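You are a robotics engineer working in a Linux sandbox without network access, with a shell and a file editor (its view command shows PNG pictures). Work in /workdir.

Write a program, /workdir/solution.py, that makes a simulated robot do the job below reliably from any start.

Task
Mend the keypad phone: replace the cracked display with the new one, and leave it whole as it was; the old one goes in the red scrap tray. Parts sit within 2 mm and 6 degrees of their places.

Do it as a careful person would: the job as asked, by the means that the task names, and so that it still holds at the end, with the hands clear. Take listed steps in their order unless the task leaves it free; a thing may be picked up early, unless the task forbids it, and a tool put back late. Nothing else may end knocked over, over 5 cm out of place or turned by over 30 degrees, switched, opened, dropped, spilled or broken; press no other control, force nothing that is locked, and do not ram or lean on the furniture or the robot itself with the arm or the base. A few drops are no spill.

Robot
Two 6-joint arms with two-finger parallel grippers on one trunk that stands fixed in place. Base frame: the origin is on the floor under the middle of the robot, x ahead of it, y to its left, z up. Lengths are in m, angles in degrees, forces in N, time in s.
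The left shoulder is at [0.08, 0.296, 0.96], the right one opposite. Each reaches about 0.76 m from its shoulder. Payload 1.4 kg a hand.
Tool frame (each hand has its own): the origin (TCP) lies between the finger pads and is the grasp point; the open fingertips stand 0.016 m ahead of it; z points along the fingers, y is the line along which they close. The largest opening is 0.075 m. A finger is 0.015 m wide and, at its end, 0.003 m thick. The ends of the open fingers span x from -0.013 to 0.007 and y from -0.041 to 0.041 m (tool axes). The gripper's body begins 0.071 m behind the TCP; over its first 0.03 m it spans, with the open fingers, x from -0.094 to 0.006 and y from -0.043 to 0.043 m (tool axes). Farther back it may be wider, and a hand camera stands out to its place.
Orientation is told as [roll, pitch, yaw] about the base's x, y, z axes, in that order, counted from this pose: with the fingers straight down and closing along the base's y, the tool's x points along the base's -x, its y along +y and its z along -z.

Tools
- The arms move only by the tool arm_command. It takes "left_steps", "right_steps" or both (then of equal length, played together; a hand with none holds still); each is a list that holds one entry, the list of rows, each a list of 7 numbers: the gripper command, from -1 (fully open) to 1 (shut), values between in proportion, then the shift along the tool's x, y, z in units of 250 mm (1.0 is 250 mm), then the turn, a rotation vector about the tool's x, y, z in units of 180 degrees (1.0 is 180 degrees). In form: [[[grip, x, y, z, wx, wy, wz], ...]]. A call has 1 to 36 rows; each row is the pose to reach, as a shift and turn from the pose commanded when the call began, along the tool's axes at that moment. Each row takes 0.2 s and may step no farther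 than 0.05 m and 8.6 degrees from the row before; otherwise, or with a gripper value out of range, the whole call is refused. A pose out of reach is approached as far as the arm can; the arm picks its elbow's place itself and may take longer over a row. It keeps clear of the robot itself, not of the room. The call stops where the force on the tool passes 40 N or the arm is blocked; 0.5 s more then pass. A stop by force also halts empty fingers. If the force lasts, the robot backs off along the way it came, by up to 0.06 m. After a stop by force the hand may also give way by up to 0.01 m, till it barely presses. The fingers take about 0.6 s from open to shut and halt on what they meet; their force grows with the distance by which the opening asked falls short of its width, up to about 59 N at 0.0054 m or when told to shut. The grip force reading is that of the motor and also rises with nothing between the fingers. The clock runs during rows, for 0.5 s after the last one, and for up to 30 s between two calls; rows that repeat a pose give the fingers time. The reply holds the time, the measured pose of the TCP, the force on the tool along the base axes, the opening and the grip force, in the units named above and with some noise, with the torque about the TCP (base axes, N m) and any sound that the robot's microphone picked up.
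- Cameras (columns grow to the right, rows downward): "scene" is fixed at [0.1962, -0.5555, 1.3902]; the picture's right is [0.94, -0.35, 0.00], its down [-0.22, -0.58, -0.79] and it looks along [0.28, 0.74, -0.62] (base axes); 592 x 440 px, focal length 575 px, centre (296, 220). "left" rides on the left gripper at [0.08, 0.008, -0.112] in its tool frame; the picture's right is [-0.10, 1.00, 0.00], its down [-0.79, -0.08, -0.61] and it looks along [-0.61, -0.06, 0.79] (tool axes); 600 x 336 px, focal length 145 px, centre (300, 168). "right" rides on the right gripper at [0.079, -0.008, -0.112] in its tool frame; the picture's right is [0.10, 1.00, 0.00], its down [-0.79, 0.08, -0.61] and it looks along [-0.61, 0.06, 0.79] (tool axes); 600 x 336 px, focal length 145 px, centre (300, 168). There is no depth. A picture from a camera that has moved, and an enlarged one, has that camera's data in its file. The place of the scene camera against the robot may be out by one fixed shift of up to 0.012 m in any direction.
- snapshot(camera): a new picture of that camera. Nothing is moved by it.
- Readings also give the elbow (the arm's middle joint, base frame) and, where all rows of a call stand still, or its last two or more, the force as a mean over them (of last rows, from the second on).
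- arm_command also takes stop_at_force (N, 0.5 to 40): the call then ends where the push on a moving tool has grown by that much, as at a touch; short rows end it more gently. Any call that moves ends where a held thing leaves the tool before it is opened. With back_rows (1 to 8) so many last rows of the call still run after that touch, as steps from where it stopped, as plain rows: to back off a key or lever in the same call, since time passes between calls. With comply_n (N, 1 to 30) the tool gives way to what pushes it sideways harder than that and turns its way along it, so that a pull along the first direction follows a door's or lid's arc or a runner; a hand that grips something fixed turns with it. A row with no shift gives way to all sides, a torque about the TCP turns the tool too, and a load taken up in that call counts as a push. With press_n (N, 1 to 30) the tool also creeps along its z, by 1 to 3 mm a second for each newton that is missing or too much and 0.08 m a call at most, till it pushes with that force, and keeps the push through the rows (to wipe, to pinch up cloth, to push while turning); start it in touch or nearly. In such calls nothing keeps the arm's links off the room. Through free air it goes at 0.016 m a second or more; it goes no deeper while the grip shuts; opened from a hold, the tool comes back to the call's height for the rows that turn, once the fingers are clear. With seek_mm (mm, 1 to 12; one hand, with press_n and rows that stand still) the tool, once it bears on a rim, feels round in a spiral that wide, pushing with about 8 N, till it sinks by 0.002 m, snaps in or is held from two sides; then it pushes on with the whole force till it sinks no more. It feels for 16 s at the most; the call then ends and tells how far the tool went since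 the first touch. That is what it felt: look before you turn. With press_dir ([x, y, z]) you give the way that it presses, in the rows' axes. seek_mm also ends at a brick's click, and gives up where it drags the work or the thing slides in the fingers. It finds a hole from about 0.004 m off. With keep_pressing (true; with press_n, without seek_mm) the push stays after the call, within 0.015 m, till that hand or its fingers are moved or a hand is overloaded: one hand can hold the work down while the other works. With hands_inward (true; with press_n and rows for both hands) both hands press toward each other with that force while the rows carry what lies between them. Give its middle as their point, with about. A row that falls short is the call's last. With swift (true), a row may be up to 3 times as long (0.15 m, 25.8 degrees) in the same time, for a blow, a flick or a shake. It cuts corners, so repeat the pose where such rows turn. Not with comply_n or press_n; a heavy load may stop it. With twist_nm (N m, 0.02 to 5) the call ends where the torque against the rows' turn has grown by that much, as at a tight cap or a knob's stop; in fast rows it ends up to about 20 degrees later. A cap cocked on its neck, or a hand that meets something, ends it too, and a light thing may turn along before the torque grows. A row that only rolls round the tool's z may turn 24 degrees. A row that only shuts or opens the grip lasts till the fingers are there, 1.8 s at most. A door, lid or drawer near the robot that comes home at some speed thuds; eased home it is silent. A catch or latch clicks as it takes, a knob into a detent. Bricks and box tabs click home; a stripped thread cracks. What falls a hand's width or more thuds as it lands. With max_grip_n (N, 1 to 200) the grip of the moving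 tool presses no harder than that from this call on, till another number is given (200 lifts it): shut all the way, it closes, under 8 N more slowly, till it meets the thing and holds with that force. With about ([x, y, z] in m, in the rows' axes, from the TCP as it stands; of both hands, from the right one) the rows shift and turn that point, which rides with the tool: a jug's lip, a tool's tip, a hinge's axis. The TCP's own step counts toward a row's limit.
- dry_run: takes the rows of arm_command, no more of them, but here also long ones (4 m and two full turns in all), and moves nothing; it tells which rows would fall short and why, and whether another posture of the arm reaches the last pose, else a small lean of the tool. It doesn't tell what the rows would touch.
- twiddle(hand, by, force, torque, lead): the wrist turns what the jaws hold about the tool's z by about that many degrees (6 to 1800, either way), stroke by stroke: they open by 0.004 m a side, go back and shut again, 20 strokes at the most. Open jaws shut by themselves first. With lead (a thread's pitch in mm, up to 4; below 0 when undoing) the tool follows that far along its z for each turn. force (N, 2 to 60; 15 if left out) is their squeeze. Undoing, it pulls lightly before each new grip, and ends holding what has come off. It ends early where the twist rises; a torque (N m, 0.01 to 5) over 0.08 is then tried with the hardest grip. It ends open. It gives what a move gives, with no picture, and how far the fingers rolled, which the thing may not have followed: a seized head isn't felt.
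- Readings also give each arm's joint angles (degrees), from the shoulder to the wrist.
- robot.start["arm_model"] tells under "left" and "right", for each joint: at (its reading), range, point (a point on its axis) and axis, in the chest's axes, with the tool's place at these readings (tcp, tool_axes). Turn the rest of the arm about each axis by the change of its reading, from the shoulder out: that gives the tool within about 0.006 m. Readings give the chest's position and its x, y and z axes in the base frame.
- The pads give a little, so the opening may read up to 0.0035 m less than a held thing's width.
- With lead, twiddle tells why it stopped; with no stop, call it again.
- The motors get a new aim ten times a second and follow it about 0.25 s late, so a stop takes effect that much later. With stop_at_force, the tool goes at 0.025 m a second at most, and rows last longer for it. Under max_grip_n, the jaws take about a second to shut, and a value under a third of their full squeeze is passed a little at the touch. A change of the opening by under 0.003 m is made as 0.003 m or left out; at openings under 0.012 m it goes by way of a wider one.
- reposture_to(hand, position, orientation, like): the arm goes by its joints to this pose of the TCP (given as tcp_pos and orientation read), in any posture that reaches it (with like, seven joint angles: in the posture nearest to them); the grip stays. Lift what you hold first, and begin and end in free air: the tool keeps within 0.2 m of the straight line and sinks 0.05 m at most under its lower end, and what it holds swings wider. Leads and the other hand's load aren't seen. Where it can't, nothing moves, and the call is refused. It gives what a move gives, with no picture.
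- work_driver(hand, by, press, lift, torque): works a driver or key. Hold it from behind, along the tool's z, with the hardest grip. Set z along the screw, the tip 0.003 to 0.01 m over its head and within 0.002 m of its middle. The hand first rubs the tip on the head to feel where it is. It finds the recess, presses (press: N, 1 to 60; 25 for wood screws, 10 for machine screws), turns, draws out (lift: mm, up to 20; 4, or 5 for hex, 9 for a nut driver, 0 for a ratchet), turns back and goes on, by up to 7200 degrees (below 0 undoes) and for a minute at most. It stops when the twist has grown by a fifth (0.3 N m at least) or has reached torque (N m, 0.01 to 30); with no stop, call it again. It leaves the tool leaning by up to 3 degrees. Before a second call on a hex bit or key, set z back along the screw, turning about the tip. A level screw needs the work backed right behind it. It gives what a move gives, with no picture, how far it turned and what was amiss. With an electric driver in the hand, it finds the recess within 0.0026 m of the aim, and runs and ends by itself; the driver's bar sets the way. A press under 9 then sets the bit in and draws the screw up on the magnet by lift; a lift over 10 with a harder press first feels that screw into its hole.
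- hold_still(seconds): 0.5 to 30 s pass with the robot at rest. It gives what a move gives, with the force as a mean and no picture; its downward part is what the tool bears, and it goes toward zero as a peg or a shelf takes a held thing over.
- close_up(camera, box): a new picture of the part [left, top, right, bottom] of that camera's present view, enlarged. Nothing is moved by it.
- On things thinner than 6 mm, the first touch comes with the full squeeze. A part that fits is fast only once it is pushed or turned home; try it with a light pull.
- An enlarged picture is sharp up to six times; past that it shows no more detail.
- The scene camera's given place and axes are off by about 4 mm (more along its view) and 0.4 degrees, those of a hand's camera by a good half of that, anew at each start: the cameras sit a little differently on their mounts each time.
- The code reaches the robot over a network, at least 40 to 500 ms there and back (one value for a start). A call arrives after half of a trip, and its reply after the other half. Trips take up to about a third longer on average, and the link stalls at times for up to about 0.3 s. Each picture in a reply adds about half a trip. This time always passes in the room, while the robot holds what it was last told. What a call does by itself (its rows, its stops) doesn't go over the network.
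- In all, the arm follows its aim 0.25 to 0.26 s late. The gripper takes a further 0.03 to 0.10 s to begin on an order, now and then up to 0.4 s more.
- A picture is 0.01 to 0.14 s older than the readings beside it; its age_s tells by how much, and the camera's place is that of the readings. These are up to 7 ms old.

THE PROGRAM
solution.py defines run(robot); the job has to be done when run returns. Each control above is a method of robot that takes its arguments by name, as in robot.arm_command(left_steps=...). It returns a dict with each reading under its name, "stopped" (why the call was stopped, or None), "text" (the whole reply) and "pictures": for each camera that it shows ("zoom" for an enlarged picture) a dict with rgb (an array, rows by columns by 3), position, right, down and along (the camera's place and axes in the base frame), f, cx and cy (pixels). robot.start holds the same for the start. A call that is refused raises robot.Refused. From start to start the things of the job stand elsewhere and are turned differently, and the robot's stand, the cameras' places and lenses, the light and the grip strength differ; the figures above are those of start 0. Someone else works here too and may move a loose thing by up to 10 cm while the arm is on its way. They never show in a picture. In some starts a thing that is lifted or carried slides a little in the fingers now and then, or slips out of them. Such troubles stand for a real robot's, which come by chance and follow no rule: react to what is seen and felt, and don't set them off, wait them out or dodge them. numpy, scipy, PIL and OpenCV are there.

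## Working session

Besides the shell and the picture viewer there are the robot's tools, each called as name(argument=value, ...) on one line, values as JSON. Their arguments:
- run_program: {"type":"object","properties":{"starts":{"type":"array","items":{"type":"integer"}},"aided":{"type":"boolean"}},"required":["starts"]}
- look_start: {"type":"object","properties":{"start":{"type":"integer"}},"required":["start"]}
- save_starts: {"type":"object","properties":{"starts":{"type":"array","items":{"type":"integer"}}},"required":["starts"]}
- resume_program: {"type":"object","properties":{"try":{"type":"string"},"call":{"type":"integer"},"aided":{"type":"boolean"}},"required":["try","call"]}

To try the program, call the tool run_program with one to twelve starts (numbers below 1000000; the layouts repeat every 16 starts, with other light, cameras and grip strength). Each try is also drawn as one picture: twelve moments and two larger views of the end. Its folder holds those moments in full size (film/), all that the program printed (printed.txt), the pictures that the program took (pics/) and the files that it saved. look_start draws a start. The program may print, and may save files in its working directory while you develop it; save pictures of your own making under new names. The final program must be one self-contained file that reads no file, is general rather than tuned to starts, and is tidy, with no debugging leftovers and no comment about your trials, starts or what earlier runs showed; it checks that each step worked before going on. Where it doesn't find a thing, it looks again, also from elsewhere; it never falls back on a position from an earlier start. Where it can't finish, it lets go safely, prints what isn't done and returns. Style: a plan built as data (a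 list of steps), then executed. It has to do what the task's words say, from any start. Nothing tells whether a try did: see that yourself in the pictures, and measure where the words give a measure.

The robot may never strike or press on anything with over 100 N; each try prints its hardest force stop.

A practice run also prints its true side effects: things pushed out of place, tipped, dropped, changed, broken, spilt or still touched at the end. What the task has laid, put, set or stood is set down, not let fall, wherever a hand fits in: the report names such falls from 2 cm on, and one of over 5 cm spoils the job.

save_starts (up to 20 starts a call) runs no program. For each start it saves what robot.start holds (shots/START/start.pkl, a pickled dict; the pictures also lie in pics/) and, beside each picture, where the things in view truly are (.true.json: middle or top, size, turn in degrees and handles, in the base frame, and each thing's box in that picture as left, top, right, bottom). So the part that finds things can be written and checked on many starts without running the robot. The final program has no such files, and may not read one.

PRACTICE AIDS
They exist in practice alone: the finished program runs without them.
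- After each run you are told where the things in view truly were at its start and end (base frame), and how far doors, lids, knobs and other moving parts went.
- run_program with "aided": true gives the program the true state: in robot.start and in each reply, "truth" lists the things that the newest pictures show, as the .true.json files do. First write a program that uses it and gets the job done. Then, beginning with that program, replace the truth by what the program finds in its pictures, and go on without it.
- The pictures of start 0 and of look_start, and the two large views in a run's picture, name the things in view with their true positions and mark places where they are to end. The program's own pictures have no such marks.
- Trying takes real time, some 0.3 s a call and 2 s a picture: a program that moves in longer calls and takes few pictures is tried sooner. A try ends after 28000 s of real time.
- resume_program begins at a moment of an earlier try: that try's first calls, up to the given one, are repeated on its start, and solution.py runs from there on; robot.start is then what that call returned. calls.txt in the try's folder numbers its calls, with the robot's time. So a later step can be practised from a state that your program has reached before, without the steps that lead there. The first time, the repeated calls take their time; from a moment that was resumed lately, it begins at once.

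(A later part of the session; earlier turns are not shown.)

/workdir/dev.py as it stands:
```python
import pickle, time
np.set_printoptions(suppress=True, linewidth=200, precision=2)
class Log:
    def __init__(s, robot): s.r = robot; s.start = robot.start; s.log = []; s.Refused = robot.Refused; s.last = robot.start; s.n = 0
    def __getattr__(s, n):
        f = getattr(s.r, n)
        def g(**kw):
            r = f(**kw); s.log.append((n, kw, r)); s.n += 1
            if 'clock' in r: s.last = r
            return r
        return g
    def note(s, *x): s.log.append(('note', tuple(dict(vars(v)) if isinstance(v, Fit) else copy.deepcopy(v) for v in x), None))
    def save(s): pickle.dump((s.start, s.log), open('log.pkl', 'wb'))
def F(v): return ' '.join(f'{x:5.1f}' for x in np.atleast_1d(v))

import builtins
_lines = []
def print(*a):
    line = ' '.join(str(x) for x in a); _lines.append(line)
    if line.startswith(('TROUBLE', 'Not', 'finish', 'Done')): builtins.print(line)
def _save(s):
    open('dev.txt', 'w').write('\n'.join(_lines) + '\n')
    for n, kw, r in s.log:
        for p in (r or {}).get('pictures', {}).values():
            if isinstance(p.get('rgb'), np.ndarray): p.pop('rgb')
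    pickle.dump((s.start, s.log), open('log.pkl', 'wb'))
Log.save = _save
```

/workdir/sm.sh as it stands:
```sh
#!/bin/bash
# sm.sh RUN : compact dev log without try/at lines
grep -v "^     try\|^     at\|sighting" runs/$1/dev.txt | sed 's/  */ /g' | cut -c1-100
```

resume_program(try="039_start111", call=226, aided=true)

```text
start 111: the program ran to its end; ended at 471 s after 70 calls; force stops 0; side effects: none; picture: runs/047_start111/film.png
truly, at the start (base frame, m): new display middle [0.344, 0.105, 0.755], turned -117.0 degrees; keypad middle [0.45, -0.04, 0.775], turned -90.0 degrees; keypad phone body middle [0.45, -0.015, 0.766], turned -90.0 degrees; steel retainer middle [0.45, 0.004, 0.772], turned -90.0 degrees; blue front cover middle [0.45, -0.015, 0.774], turned -90.0 degrees; yellow guard middle [0.45, 0.038, 0.773], turned -90.0 degrees; yellow guard middle [0.45, -0.068, 0.773], turned -90.0 degrees; cracked display middle [0.45, 0.009, 0.771], turned -90.0 degrees; red scrap tray inside top [0.47, -0.315, 0.744], turned -90.0 degrees; display rest board middle [0.344, 0.105, 0.746], turned -121.0 degrees; red scrap tray middle [0.47, -0.315, 0.751], turned -90.0 degrees; phone repair leaflet middle [0.635, -0.012, 0.873], turned -87.0 degrees
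truly, at the end (base frame, m): new display middle [0.381, 0.008, 0.748], turned -90.0 degrees; keypad middle [0.36, -0.134, 0.745], turned -90.0 degrees; keypad phone body middle [0.45, -0.015, 0.766], turned -90.0 degrees; steel retainer middle [0.452, 0.109, 0.743], turned -90.0 degrees; blue front cover middle [0.349, -0.036, 0.744], turned -90.0 degrees; yellow guard middle [0.451, 0.194, 0.747], turned -90.0 degrees; yellow guard middle [0.449, -0.134, 0.747], turned -90.0 degrees; cracked display middle [0.471, -0.316, 0.746], turned -90.0 degrees; red scrap tray inside top [0.47, -0.315, 0.744], turned -90.0 degrees; display rest board middle [0.344, 0.105, 0.746], turned -121.0 degrees; phone repair leaflet middle [0.635, -0.012, 0.873], turned -87.0 degrees; red scrap tray middle [0.47, -0.315, 0.751], turned -90.0 degrees; aluminium plunger middle [0.346, -0.641, 0.781], turned -90.0 degrees; aluminium plunger middle [0.402, -0.641, 0.781], turned -90.0 degrees; green cartridge middle [0.458, -0.641, 0.789], turned -90.0 degrees; aluminium plunger middle [0.346, -0.693, 0.781], turned -90.0 degrees
TROUBLE 35 the new display slipped out of the fingers
TROUBLE 49 the new display is out of reach
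TROUBLE 50 the new display is out of reach
TROUBLE 51 the new display is out of reach
TROUBLE 52 the new display is out of reach
TROUBLE 53 the new display is out of reach
TROUBLE 54 the new display is out of reach
TROUBLE 55 the new display is out of reach
TROUBLE 56 there is no room to put the new display down
TROUBLE 57 the new display is out of reach
TROUBLE 58 the new display is out of reach
TROUBLE 59 the new display is out of reach
TROUBLE 59 the new display is out of reach
TROUBLE 60 the new display is out of reach
TROUBLE 61 the new display is out of reach
TROUBLE 62 the new display is out of reach
TROUBLE 63 the new display is out of reach
TROUBLE 64 the new display is out of reach
TROUBLE 65 the new display is out of reach
TROUBLE 66 the new display is out of reach
TROUBLE 67 there is no room to put the new display down
TROUBLE 68 the new display is out of reach
TROUBLE 69 the new display is out of reach
TROUBLE 70 the new display is out of reach
```

```bash
cd /workdir && ./sm.sh 047_start111 | grep -v "not seen new\|strewn.* 0\.[56][0-9]* " | sed 's/np.float64//g' | head -130
```

```text
 spot new display left -210.0 -110.0 0.0 0.0 0.0 0.0 3.6
 held 0.0 0.0 -0.0 0.0 0.2 -0.0 0.98
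 down 0 -0.3 -1.0 -2.4 -0.4 0.3 -0.1 0.7 -0.3 8.9
LEAN 74
 carry new display left 0.0 -35.0 0.0 65.0
 grip 32.1 -0.5 -1.6 -0.8 -0.5 0.0 -0.1
 pull -2.4 11 
 held -0.4 0.2 0.1 0.3 -0.1 -0.2 0.94
 stopped: stopped in row 31 (left hand): the held thing left the tool; the commanded pose is now the
TROUBLE 35 the new display slipped out of the fingers
 strewn -23.4 -68.5 10.6 -0.0 176.2 -34.9 0.91 49 -1.3
 found new display -23.4 -68.5 10.6 -0.0 176.2 -34.9 True
 sides {False: inf, True: (14.501305558768681)}
TROUBLE 49 the new display is out of reach
 sides {True: (14.501305558768681), False: inf}
TROUBLE 50 the new display is out of reach
 sides {True: (14.501305558768681), False: inf}
TROUBLE 51 the new display is out of reach
 sides {True: (14.501305558768681), False: inf}
TROUBLE 52 the new display is out of reach
 sides {True: (14.501305558768681), False: inf}
TROUBLE 53 the new display is out of reach
 sides {True: (14.501305558768681), False: inf}
TROUBLE 54 the new display is out of reach
 sides {True: (14.501305558768681), False: inf}
TROUBLE 55 the new display is out of reach
recovered 451.3 -23.0 -69.0 8.0 0.0 158.0
TROUBLE 56 there is no room to put the new display down
 sides {True: (14.501305558768681), False: inf}
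TROUBLE 57 the new display is out of reach
 sides {True: (14.501305558768681), False: inf}
TROUBLE 58 the new display is out of reach
 sides {True: (14.501305558768681), False: inf}
TROUBLE 59 the new display is out of reach
LEAN 80
TROUBLE 59 the new display is out of reach
 sides {True: (14.501305558768681), False: inf}
TROUBLE 60 the new display is out of reach
 sides {True: (14.501305558768681), False: inf}
TROUBLE 61 the new display is out of reach
 sides {True: (14.501305558768681), False: inf}
TROUBLE 62 the new display is out of reach
 sides {True: (14.501305558768681), False: inf}
TROUBLE 63 the new display is out of reach
 sides {True: (14.501305558768681), False: inf}
TROUBLE 64 the new display is out of reach
 sides {True: (14.501305558768681), False: inf}
TROUBLE 65 the new display is out of reach
 sides {True: (14.501305558768681), False: inf}
TROUBLE 66 the new display is out of reach
recovered 465.9 -23.0 -69.0 8.0 0.0 158.0
TROUBLE 67 there is no room to put the new display down
 sides {True: (14.501305558768681), False: inf}
TROUBLE 68 the new display is out of reach
 sides {True: (14.501305558768681), False: inf}
TROUBLE 69 the new display is out of reach
 sides {True: (14.501305558768681), False: inf}
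TROUBLE 70 the new display is out of reach
```

```bash
cd /workdir && ls && wc -l src/*.py && cat mk.sh
```

```text
_x.py
all_scene.png
dev.py
ed.py
fits.py
lg.py
m.png
m2.png
mk.sh
mont.py
old
pc.py
pics
plot.py
rp.py
rs.py
runs
sends.pkl
sends.py
shots
shots.py
sm.sh
solution.py
src
start0
t10.py
t11.py
t12.py
t13.py
t14.py
t15.py
t16.py
t17.py
t18.py
t19.py
t2.py
t20.py
t21.py
t22.py
t3.py
t4.py
t5.py
t6.py
t7.py
t8.py
t9.py
t_search.py
tp.py
x1.py
x2.py
x3.py
x4.py
x5.py
x6.py
  360 src/a_vision.py
  104 src/b_models.py
  232 src/c_arm.py
  870 src/d_job.py
 1566 total
#!/bin/bash
# ./mk.sh [extra.py]  dev build
cat src/a_*.py src/b_*.py src/c_*.py $(ls src/d_*.py 2>/dev/null) dev.py $1 > solution.py && python3 -c "import solution"
```

```bash
cd /workdir && cat src/d_job.py
```

```text
# ---------------------------------------------------------------- the workbench

TABLE_HEIGHTS = (740, 700, 780)     # where the table top is looked for, in the base frame
CLEAR = 49                          # above this height nothing on the bench is in the way
BEHIND = 70                         # behind this line the leaflet stands and leans back
WIDE_REACH = (12, 12, 8, 8, 5, 3, 2, 2)     # pixels, for a fit from a poor guess
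SLANTS = [[(0, 0, 10), (0, 0, 21), (0, 0, 32)],     # pitch, roll and height of a dropped part
          [(90, 0, 19), (0, 90, 19), (45, 0, 19), (0, 45, 19), (180, 0, 6), (180, 0, 28)]]
DETOUR = 20                         # the strain that is worth putting a part down on its way


class Thing:
    """A thing on the bench. Its origin is in the middle of its underside.

    seat: its place in the phone; hold: how far above its underside the fingertips take it;
    rim: how far above the seat it meets the phone; snaps: whether it is a push fit;
    give: its width in the fingers as a share of its own; rests: the heights at which it may lie;
    twofold: whether it looks the same turned round.
    """

    def __init__(self, name, solids, seat=None, width=0, hold=0, rim=0, squeeze=30,
                 snaps=False, give=1, rests=(0,), twofold=False):
        self.name, self.hold, self.rim, self.squeeze = name, hold, rim, squeeze
        self.snaps, self.give, self.rests, self.twofold = snaps, give, rests, twofold
        self.seat = self.pose = None if seat is None else frame(seat)
        self.shape(solids, width)
        self.askew = False          # whether it lies on other things, at whatever slant
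        self.turned = False         # whether its axes are swapped
        self.refusals = 0           # how often it would not go into its seat
        self.shunned = []           # the ways to hold it that were blocked

    def shape(self, solids, width):
        self.solids, self.corners, self.width = solids, corners(solids), width
        self.squeezed = [solid.moved(np.diag([1, self.give, 1, 1])) for solid in solids]
        self.opening = min(WIDE_OPEN, width + 18)
        self.height = self.corners[:, 2].max()

    def turn(self):
        """Swap its axes, so that the fingers take it by its other pair of sides."""
        quarter = flat(0, 0, 0, -90 if self.turned else 90)
        longer = np.ptp(self.corners[:, 0]) - np.ptp(self.corners[:, 1])
        self.shape([solid.moved(inv(quarter)) for solid in self.solids], self.width + longer)
        self.seat, self.pose, self.turned = self.seat @ quarter, self.pose @ quarter, not self.turned

    def turn_over(self):
        """Take its face for its underside from now on."""
        over = frame((0, 0, self.height), (0, 180, 0))
        self.shape([solid.moved(over) for solid in self.solids], self.width)
        self.pose = self.pose @ over

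    @property
    def seated(self):
        return self.seat is not None and self.pose is self.seat

    def surface(self):
        """Points all over the box round it."""
        low, high = self.corners.min(0), self.corners.max(0)
        return np.array(list(itertools.product(*map(np.linspace, low, high, (25, 25, 2)))))

    def touches(self, points, margin):
        points = apply(inv(self.pose), points)
        return ((points > self.corners.min(0) - margin) & (points < self.corners.max(0) + margin)).all(1).any()

    def tipped(self, pitch):
        """Its pose when it is tipped up about one of its lower edges."""
        edge = frame((np.sign(pitch) * self.corners[:, 0].max(), 0, 0))
        return edge @ frame(turn=(0, pitch, 0)) @ inv(edge)

    def footprint(self, pose):
        """The box of the table that it and the fingers round it take up."""
        x, y = np.abs(self.corners[:, :2]).max(0)
        if self.width:
            x, y = max(x, 20), self.opening / 2 + 6
        points = apply(pose, np.array([[s * x, t * y, 0] for s in BOTH for t in BOTH]))
        return np.array([points[:, 0].min(), points[:, 0].max(), points[:, 1].min(), points[:, 1].max()])


def make_things():
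    guard = dict(width=58, hold=4, rim=11.5, snaps=True, twofold=True)
    display = dict(seat=(-24, 0, 29), width=33, rim=2, squeeze=20, twofold=True)
    things = [
        Thing('jig', jig_model(), (0, 0, 0)),
        Thing('body', body_model(), (0, 0, 20.6)),
        Thing('cracked display', display_model(), hold=3.6, **display),
        Thing('new display', display_model(), hold=2.8, rests=(13, 0, 3), **display),
        Thing('retainer', retainer_model(), (-24, 0, 29), width=39, hold=2.8, rim=5, snaps=True),
        Thing('keypad', keypad_model(), (25, 0, 30.6), width=34, hold=5, rim=2, squeeze=10, give=.98),
        Thing('cover', cover_model(), (0, 0, 29), width=52, hold=3.2, rim=4, snaps=True),
        Thing('top guard', guard_model(), (-53, 0, 26.6), **guard),
        Thing('bottom guard', guard_model(), (53, 0, 26.6), **guard),
        Thing('tray', tray_model(), twofold=True),
        Thing('board', board_model(), twofold=True)]
    things = {thing.name: thing for thing in things}
    things['new display'].pose = None
    return things


def overlap(a, b, margin):
    return a[0] < b[1] + margin and b[0] < a[1] + margin and a[2] < b[3] + margin and b[2] < a[3] + margin


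class Bench:
    """What is known of the things on the table, and the skills that change it."""

    def __init__(self, robot):
        self.robot = robot
        self.arms = [Arm(robot, 'left'), Arm(robot, 'right')]
        self.things = make_things()
        self.held = None            # the thing in the working hand
        self.grasp = None           # its pose in the tool frame
        self.lost = None            # a thing that is not where it was thought to be
        self.blocked = None         # the points round the jig that are not bare table
        self.spots = {}             # the place kept on the table for each part

    # ---- looking

    def scene(self, *without):
        """Everything else that the working camera may see."""
        arm, view = self.arm, self.arm.view()
        scene = [(TABLE, view), (finger_model(arm.width), inv(arm.eye))]
        for thing in self.things.values():
            if thing.pose is not None and thing not in without:
                pose = inv(arm.eye) @ self.grasp if thing is self.held else view @ thing.pose
                scene.append((thing.solids, pose))
        return scene

    def seated(self):
        return [thing for thing in self.things.values() if thing.seated and thing is not self.held]

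    def assembly(self, *things):
        return [solid.moved(thing.seat) for thing in things for solid in thing.solids]

    def headroom(self, points, *without):
        """How far these points are above whatever is under them."""
        view = inv(frame(np.r_[points[:, :2].mean(0), 5000], (180, 0, 0)))
        seen = apply(view, points)
        scene = [(thing.solids, view @ thing.pose) for thing in self.things.values()
                 if thing.pose is not None and thing not in without]
        return cast(scene + [(TABLE, view)], seen / seen[:, 2:])[0] - seen[:, 2]

    def calibrate(self):
        """Find the camera's place on the hand from the open fingers."""
        arm = self.arm
        picture = arm.look(apply(arm.tool(), np.array([[7, -45, 18], [7, 45, 18], [0, 0, -15]])), (5, 5))
        fingers, ahead = finger_model(arm.width), frame((0, 0, 150))
        facing = inv(ahead) @ inv(arm.eye)
        guess = align(picture, [solid.moved(facing) for solid in fingers], ahead, BACKDROP, 6) @ facing
        fit = Fit(picture, fingers, guess, BACKDROP, (3, 3, 3, .1, .1, .1), (12, 12, 8, 5, 3, 2))
        self.robot.note('fit', 'fingers', fit, inv(arm.eye))  #dev
        print('  eye', F(twist(inv(fit.pose))), round(fit.quality, 2))  #dev
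        if fit.quality > .6:
            arm.eye = inv(fit.pose)
        return fit.quality > .6

    def see_jig(self, picture, span=0, least=.6):
        """Correct the working arm by the jig and the parts seated in it. Tells if they were seen."""
        things = self.seated()
        solids, others, guess = self.assembly(*things), self.scene(*things), self.arm.view()
        if span:
            guess = align(picture, solids, guess, others, span, 6)
            fit = Fit(picture, solids, guess, others, (20, 20, 20, 5, 5, 5), WIDE_REACH)
        else:
            fit = Fit(picture, solids, guess, others, (3, 3, 3, 1.5, 1.5, 1.5))
        self.robot.note('fit', 'jig', fit, self.arm.view(), self.state())  #dev
        self.quality = fit.quality  #dev
        seen = fit.quality > least and fit.count > 60
        if seen:
            self.arm.correct(fit, np.eye(4))
        return seen or (not span and self.see_jig(picture, 15))

    def state(self):  #dev
        return dict(poses={n: t.pose for n, t in self.things.items()}, seated=[n for n, t in self.things.items() if t.seated], held=self.held and self.held.name, grasp=self.grasp, eye=self.arm.eye, width=self.arm.width, view=self.arm.view(), side=self.arm.side)  #dev

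    def see_loose(self, thing, guess, span, turn):
        """Look for a thing near a guessed pose. If it is there, note where."""
        arm = self.arm
        margin = np.array([[s * span, t * span, 0] for s in BOTH for t in BOTH])
        picture = arm.look(apply(guess, (thing.corners + margin[:, None]).reshape(-1, 3)), (1.8, 6))
        others = self.scene(thing)
        fits = []
        for yaw in np.arange(min(0, 15 - turn), max(1, turn), 30):
            pose = align(picture, thing.solids, arm.view() @ guess @ flat(0, 0, 0, yaw), others,
                         span, min(turn, 15))
            fits.append(Fit(picture, thing.solids, pose, others, (5, 5, 3, 1.5, 1.5, 5), (12, 8, 5, 3, 2, 2)))
        fit = max(fits, key=lambda fit: fit.quality * fit.count)
        self.robot.note('fit', 'loose ' + thing.name, fit, arm.view() @ guess, self.state())  #dev
        found = inv(arm.view()) @ fit.pose
        self.quality = fit.quality  #dev
        if fit.quality < .58 or fit.count < 40 or found[2, 2] < .99 or abs(gap(guess, found)[2]) > 8:
            print('    not seen', thing.name, round(fit.quality, 2), fit.count, F(gap(guess, found)))  #dev
            return False
        thing.pose = arm.correct(fit, flat(*found[:2, 3], guess[2, 3], heading(found)), loose=True)
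        return True

    def see_held(self, picture):
        """Follow the held thing in the fingers, where it may slide and rock."""
        arm, thing = self.arm, self.held
        others, leeway = self.scene(thing), (1.5, .4, 1.5, .4, 2, .4)
        fit = Fit(picture, thing.squeezed, inv(arm.eye) @ self.grasp, others, leeway)
        if fit.quality < .72:
            print('    held wide', round(fit.quality, 2))  #dev
            for x, z, pitch in itertools.product((-5, 0, 5), (0, 3), (-12, 0, 12)):
                guess = inv(arm.eye) @ frame((x, 0, z)) @ self.grasp @ frame(turn=(0, pitch, 0))
                other = Fit(picture, thing.squeezed, guess, others, (3, .4, 3, .4, 6, .4), (12, 8, 5, 3, 2, 2))
                if other.quality > fit.quality + .05 and other.count > .8 * fit.count:
                    fit = other
        self.robot.note('fit', 'held ' + thing.name, fit, inv(arm.eye) @ self.grasp, self.state())  #dev
        self.hquality = fit.quality  #dev
        if fit.quality > .45:
            self.grasp = arm.eye @ fit.pose
        thing.pose = arm.tool() @ self.grasp
        return fit.quality > .45

    def inspect_held(self):
        """A close look at the held thing alone."""
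        before = self.grasp  #dev
        picture = self.arm.look(apply(self.arm.tool() @ self.grasp, 1.2 * self.held.corners), (3, 6))
        seen = self.see_held(picture)
        print('   held', F(twist(inv(before) @ self.grasp)), round(self.hquality, 2))  #dev
        return seen

    def watch_seat(self, thing):
        self.watch_jig(thing.seat, thing)

    def watch_jig(self, place, thing):
        """One look at a part's place on the jig, for the arm's true place and for what it holds."""
        picture = self.arm.look(apply(place, 1.1 * thing.corners), (2.6, 3.2))
        if not self.see_jig(picture):
            print('    jig not seen', round(self.quality, 2))  #dev
        if self.held and not self.see_held(picture):
            print('    held not seen', round(self.hquality, 2))  #dev

    def see_askew(self, thing):
        """Measure how a part lies on others. One that needs no push may prove to be seated."""
        arm, guess, thing.pose = self.arm, thing.pose, thing.pose.copy()
        picture = arm.look(apply(guess, 1.1 * thing.corners), (2.6, 4.5))
        if np.linalg.norm(guess[:2, 3]) < 90:
            self.see_jig(picture)
        view, others = arm.view(), self.scene(thing)
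        level = Fit(picture, thing.solids, view @ thing.seat, others, (1, 1, .05, .05, .05, 1))
        starts = [view @ guess] + [level.pose] * bool(np.abs(gap(guess, thing.seat)).max() < 6)
        fits = [Fit(picture, thing.solids, start, others, (2, 2, 2, 3, 3, 2)) for start in starts]
        if max(fit.quality for fit in fits) < .7:
            start = align(picture, thing.solids, view @ guess, others, 12, 15)
            fits.append(Fit(picture, thing.solids, start, others, (4, 4, 4, 8, 8, 8), WIDE_REACH))
        fit = max(fits, key=lambda fit: fit.quality)
        if len(starts) > 1 and level.quality > fit.quality - .07:
            fit = level
        self.robot.note('fit', 'askew ' + thing.name, fit, view @ guess, self.state())  #dev
        self.quality = fit.quality  #dev
        print('   askew', F(gap(thing.seat, inv(view) @ fit.pose)), round(fit.quality, 2), round(level.quality, 2))  #dev
        if fit.quality < .6 or fit.count < 30:
            return False
        thing.pose, thing.askew = inv(view) @ fit.pose, True
        floor = thing.seat[2, 3] if len(starts) > 1 else 0
        ray = thing.pose[:3, 3] - inv(view)[:3, 3]
        thing.pose[:3, 3] += ray / ray[2] * max(0, floor - thing.pose[2, 3])
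        if fit is level and not thing.snaps and np.abs(gap(thing.seat, thing.pose)).max() < .8:
            thing.pose, thing.askew = thing.seat, False
        return True

    def locate(self, thing):
        """Check that a thing is still where it was last seen."""
        if thing.seated:
            self.watch_seat(thing)
        elif thing.askew or not (self.see_loose(thing, thing.pose, 8, 5) or
                                 self.see_loose(thing, thing.pose, 25, 15)):
            if thing.seat is None or not self.see_askew(thing):
                self.lost = thing
                raise Trouble('the %s was not where it had been' % thing.name)

    def gaze_at(self, point, distance, aside=0):
        """Bring the camera to look at a point from the arm's side of it."""
        arm = self.arm
        out = point[:2] - arm.shoulder()
        turn = np.degrees(np.arctan2(out[1], out[0])) + aside
        for tilt in range(0, 50, 5):
            pose = hand_pose((0, 0, 0), turn, tilt)
< truncated lines 280-530 >
...s stopped')

    def come_down(self, goal, look, limits, stay=True):
        """Lower the hand to a pose till its fingertips are seen to be there. Tells if they got near."""
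        arm, trim = self.arm, np.zeros(3)
        for attempt in range(7):
            if attempt:
                self.checked(arm.move(raised(frame(trim) @ goal(), 8), 6))
            aim = goal()
            self.checked(arm.move(frame(trim) @ aim, 3))
            if stay:
                arm.ease(.45)
            miss = gap(aim @ TIPS, arm.tool() @ TIPS)
            print('     try', F(miss))  #dev
            trim = np.clip(trim - .3 * miss[:3], -2, 2)
            if (np.abs(miss) < 1.5 * np.array(limits)).all():
                look()
                miss = gap(goal() @ TIPS, arm.tool() @ TIPS)
                print('     at ', F(miss), round(self.quality, 2))  #dev
                if (np.abs(miss) < limits).all():
                    break
        return np.abs(miss[:3]).max() < 4

    def rest(self, arm):
        """Take an arm out of the way, to its own side."""
        if (arm.tool() @ TIPS)[2, 3] < CLEAR + 20:
            arm.move(raised(arm.tool(), 40))
        shoulder = arm.chain.points[0]
        arm.move(arm.base() @ hand_pose((270, shoulder[1] * 1.2, 930)))

    def use(self, arm):
        if arm is not self.arm:
            self.rest(self.arm)
            if not arm.calibrated:
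                arm.state[12:16] = self.arm.state[12:16]
            self.arm = arm
            arm.settle()
            self.take_bearings()

    def pick(self, thing, tool):
        """Grip a part and lift it."""
        arm, depth = self.arm, thing.height - thing.hold
        self.travel(raised(thing.pose @ tool, 45), thing.opening)
        self.locate(thing)
        self.checked(arm.move(raised(thing.pose @ tool, 14), 10))
        self.locate(thing)
        limits = (2, 2, np.clip(.35 * depth, .5, 1.2), 2, 2, 2)
        if not self.come_down(lambda: thing.pose @ tool, lambda: self.locate(thing), limits):
            thing.shunned.append(tool)
            raise Trouble('the fingers could not get round the %s' % thing.name)
        arm.sounds = ''
        arm.grip(0, rows=7, max_grip_n=thing.squeeze)
        miss = gap(thing.pose @ tool @ TIPS, arm.tool() @ TIPS)
        print('   grip', F(arm.width), F(miss))  #dev
        if not -3.5 < arm.width - thing.width < 1.2 or miss[2] > .7 * depth:
            if arm.width > thing.width + 1.2 and miss[2] > -.5:
                thing.hold += .4
            arm.grip(thing.opening)
            raise Trouble('the fingers missed the %s' % thing.name)
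        self.held, self.grasp = thing, inv(tool) @ frame(-(inv(thing.pose)[:3, :3] @ miss[:3]) * [1, 0, 1])
        seated, aim, height = thing.seated, arm.aim, arm.tool()[2, 3]
        forces = []  #dev
        for lift in range(6, 85, 5):
            self.checked(arm.send([raised(aim, lift)] * 2))
            forces.append(arm.force[2])  #dev
            if arm.tool()[2, 3] > height + 4:
                break
        print('   pull', F(min(forces)), lift, arm.sounds)  #dev
        self.travel(raised(thing.pose @ tool, CLEAR - thing.pose[2, 3]))
        self.inspect_held()
        if seated:
            self.watch_seat(self.things['body'])
            if self.quality < .7: print('   BODY?', round(self.quality, 2))  #dev

    def let_go(self):
        arm, thing = self.arm, self.held
        arm.ease(.6)
        thing.pose, self.held = arm.tool() @ self.grasp, None
        arm.grip(thing.opening)
        self.checked(arm.move(raised(arm.tool(), 25), 6))

    def set_down(self, place):
        """Lower the held thing till it bears on what is under it, and let it go."""
        arm, thing = self.arm, self.held
        self.travel(raised(place @ inv(self.grasp), CLEAR - place[2, 3]))
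        self.inspect_held()
        self.checked(arm.move(raised(place @ inv(self.grasp), 20 if quarters(place) else 12), 10))
        if place[2, 2] < 0:
            self.watch_jig(place, thing)
            self.come_down(lambda: raised(place @ inv(self.grasp), 10), lambda: self.watch_jig(place, thing),
                           (1, 2, 2, 2, 2, 2), stay=False)
        goal = place @ inv(self.grasp)
        self.checked(arm.move(raised(goal, -2), 3))
        for _ in range(6):
            height = arm.tool()[2, 3]
            self.checked(arm.send([raised(arm.aim, -depth) for depth in (2.5, 5, 7.5)]))
            if height - arm.tool()[2, 3] < 2.5:
                break
        print('   down', _, F(gap(goal, arm.tool())), F(arm.force))  #dev
        self.let_go()
        thing.askew = place[2, 2] < .99
        if thing.askew:
            self.lost = thing
            self.search(thing, thing.pose[:3, 3], 60)
        else:
            thing.pose = flat(*thing.pose[:2, 3], place[2, 3], heading(thing.pose))
            self.locate(thing)

    def offer(self, feel):
        """Lower the held part lightly onto its seat. Tells if it has dropped in."""
        arm, thing = self.arm, self.held
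        self.checked(arm.move(raised(thing.seat @ inv(self.grasp), thing.rim + 10), 6))
        self.watch_seat(thing)
        out = thing.seat[:2, 3] - arm.shoulder()
        hover = frame(np.r_[-.4 * out / np.linalg.norm(out), thing.rim + 2.5]) @ thing.seat
        if not self.come_down(lambda: hover @ inv(self.grasp), lambda: self.watch_seat(thing),
                              (.8, .8, 2, 1, 1, 1), stay=False):
            return False
        if feel:
            arm.press(8, 3, seek_mm=2)
            self.checked(None)
        else:
            self.checked(arm.send([raised(arm.aim, -depth) for depth in np.arange(3, thing.rim + 17, 3)]))
        self.watch_seat(thing)
        miss = gap(thing.seat, thing.pose)
        print('   offered', F(miss), round(self.quality, 2), round(self.hquality, 2), F(arm.force[2]))  #dev
        return (np.abs(miss[:3]) < ((1.3, 1.3, 2.6) if thing.snaps else (.95, .95, 1.4))).all()

    def insert(self):
        """Put the held part into its seat."""
        arm, thing = self.arm, self.held
        self.travel(raised(thing.seat @ inv(self.grasp), CLEAR - thing.seat[2, 3] + 3))
        self.watch_seat(thing)
        arm.sounds, forces = '', [22, 30, 30]
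        for attempt in range(8):
            dropped_in = self.offer(feel=attempt == 5)
            if dropped_in and thing.snaps and 'snap' not in arm.sounds:
                before = self.grasp  #dev
                arm.press(forces.pop(0), 22)
                self.checked(None)
                self.watch_seat(thing)
                print('   pressed', F(gap(thing.seat, thing.pose)), 'slip', F(twist(inv(before) @ self.grasp)))  #dev
            home = 'snap' in arm.sounds if thing.snaps else dropped_in
            if home or not forces:
                break
        if not home:
            thing.refusals += 1
            raise Trouble('the %s would not go into its seat' % thing.name)
        self.let_go()
        thing.askew = not thing.snaps
        if thing.snaps:
            thing.pose = thing.seat
        self.locate(thing)
        if not thing.seated:
            raise Trouble('the %s did not go home' % thing.name)

    def take(self, thing, goal):
        """Get a part into a hand that can carry it to a pose."""
        cost, arm, tool = self.easiest(self.ways_to_carry(thing), goal)
        if arm is None:
            raise Trouble('the %s is out of reach' % thing.name)
        if thing is not self.held:
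            print('  carry', thing.name, arm.side, F(twist(tool @ DOWN)[3:]), F(cost))  #dev
            self.use(arm)
            self.pick(thing, tool)

    def park(self, thing, goal=None, pitches=(0,)):
        spot = self.spot_for(thing, goal, pitches)
        self.take(thing, spot)
        self.set_down(spot)

    def fetch(self, thing, goal):
        """Get a part ready to go to a pose, by way of the table if need be."""
        if not self.direct(thing, goal):
            self.park(thing, goal)
        self.take(thing, goal)

    def prop_up(self, thing):
        """Lean a part that lies on its face steeply on an end block of the jig."""
        foot = frame((thing.corners[:, 0].max(), 0, -thing.height))
        places = [flat(0, 0, 0, end) @ frame((77.2, 0, 8), (0, -106, 0)) @ foot for end in (0, 180)]
        ways = self.ways_to_carry(thing)
        place = min(places, key=lambda place: self.easiest(ways, place)[0])
        self.take(thing, place)
        self.set_down(place)

    def rescue(self, thing):
        """Lay a part on the table that has toppled, or that the fingers can take only crosswise."""
        for _ in range(4):
            if thing is not self.held:
                if thing.askew and 'display' in thing.name:
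                    self.choose_sides(thing)
                elif thing.turned:
                    thing.turn()
                if 'cracked' in thing.name and abs(quarters(thing.pose)) == 2:
                    thing.turn_over()
            if not (thing.turned or quarters(thing.pose)):
                return
            if thing is not self.held:
                self.spots.pop(thing.name, None)
            if abs(quarters(thing.pose)) == 2:
                self.prop_up(thing)
            else:
                pitch = quarters(thing.pose) * (50 if 'display' in thing.name else 20)
                self.park(thing, pitches={-pitch, pitch})
        raise Trouble('the %s could not be laid down' % thing.name)

    def recover(self):
        """Get the hand up and away from whatever went wrong, and find what has gone astray."""
        arm = self.arm
        arm.settle()
        if self.held is None and arm.opening == 0:
            arm.grip(min(WIDE_OPEN, arm.width + 15))
        if (arm.tool() @ TIPS)[2, 3] < CLEAR + 20:
            self.travel(raised(arm.tool(), 15))
        if self.lost is not None:
            self.search(self.lost, self.lost.pose[:3, 3], 130)
        for thing in self.things.values():
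            if thing.askew or thing.turned:
                self.rescue(thing)

    # ---- the steps of the plan

    def find_phone(self):
        """Search the table for the phone, and move the arm's frame to its jig."""
        arm, phone = self.arm, self.assembly(*self.seated())
        self.rest(self.arms[1])
        for x, y in ((430, 100), (480, -80), (480, 280), (330, 100)):
            if not self.gaze_at(np.array([x, y, TABLE_HEIGHTS[0]]), 340):
                continue
            picture, start = self.snapshot(), copy.deepcopy((arm.state, arm.doubt))
            for height in TABLE_HEIGHTS:
                for pose in sightings(picture, arm.view(), phone, height, (200, 700, y - 300, y + 300),
                                      range(0, 360, 15), count=3, grain=3):
                    arm.state[12:16] = np.r_[inv(pose)[:3, 3], heading(inv(pose))]
                    arm.doubt[12:16, 12:16] = np.diag([100, 100, 10, 10]) ** 2
                    if self.see_jig(arm.look(1.2 * corners(phone)), 20, least=.7):
                        return
                    arm.state, arm.doubt = copy.deepcopy(start)
        raise Trouble('the phone was not found')

    def find(self, name, *beside):
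        """Find a thing near another one, or in a direction from it."""
        anchor, *shift = beside
        self.search(self.things[name], self.things[anchor].pose[:2, 3] + shift, 150)

    def make_room(self):
        """Keep a spot on the table for every part that will have to be put down."""
        self.map_table()
        self.arms[1].state[12:16] = self.arm.state[12:16]
        old, new = self.things['cracked display'], self.things['new display']
        for thing, goal in ((old, self.place_in_tray(old)), (new, new.seat)):
            if not self.direct(thing, goal):
                self.spot_for(thing, goal)
        for name in ('cover', 'bottom guard', 'keypad', 'top guard', 'retainer'):
            self.spot_for(self.things[name])

    def take_off(self, name):
        thing = self.things[name]
        if thing is self.held or thing.seated or thing.askew:
            self.park(thing)

    def scrap(self, name):
        thing, tray = self.things[name], self.things['tray']
        if thing is self.held or (np.abs(apply(inv(tray.pose) @ thing.pose, thing.corners)) > (56, 46, 22)).any():
            self.fetch(thing, self.place_in_tray(thing))
            self.travel(raised(self.place_in_tray(thing), CLEAR - 4) @ inv(self.grasp))
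            self.locate(tray)
            self.set_down(self.place_in_tray(thing))
        self.spots.pop(name, None)

    def put_on(self, name, *over):
        """Seat a part. If it has refused, begin afresh; if it did so twice, also with the one below."""
        thing = self.things[name]
        if thing is self.held and thing.refusals:
            self.take_off(name)
        for below in over:
            if thing.refusals == 2 or not self.things[below].seated:
                self.fetch(self.things[below], self.things[below].seat)
                self.insert()
        if not thing.seated:
            self.fetch(thing, thing.seat)
            self.insert()
        self.spots.pop(name, None)

    def finish(self):
        self.rest(self.arm)

    def give_up(self):
        """Put down what is held and take the hand away, as far as that can be done."""
        for action in (self.arm.settle, lambda: self.held and self.set_down(self.spot_for(self.held)),
                       lambda: self.rest(self.arm)):
            try:
                action()
            except (Trouble, self.robot.Refused) as trouble:
                print('While giving up:', trouble)


PLAN = [
    ('find_phone',),
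    ('take_bearings',),
    ('find', 'board', 'jig', -170, -40),
    ('find', 'new display', 'board', 0, 0),
    ('find', 'tray', 'jig', 280, 0),
    ('make_room',),
    ('take_off', 'top guard'),
    ('take_off', 'bottom guard'),
    ('take_off', 'cover'),
    ('take_off', 'keypad'),
    ('take_off', 'retainer'),
    ('scrap', 'cracked display'),
    ('put_on', 'new display'),
    ('put_on', 'retainer', 'new display'),
    ('put_on', 'keypad'),
    ('put_on', 'cover', 'keypad'),
    ('put_on', 'top guard'),
    ('put_on', 'bottom guard'),
    ('finish',),
]


def run(robot):
    robot = Log(robot)  #dev
    bench = Bench(robot)
    try:
        for number, (action, *names) in enumerate(PLAN):
            for attempt in range(6):
                print(action, *names, robot.n, robot.last['clock'], round(time.process_time()))  #dev
                try:
                    if attempt:
                        bench.recover()
                    getattr(bench, action)(*names)
                    break
                except (Trouble, robot.Refused) as trouble:
                    print('TROUBLE', robot.n, trouble)
            else:
                bench.give_up()
                print('Not done:', '; '.join(' '.join(map(str, step[:2])) for step in PLAN[number:]))
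                return
    finally:
        robot.save()  #dev
```

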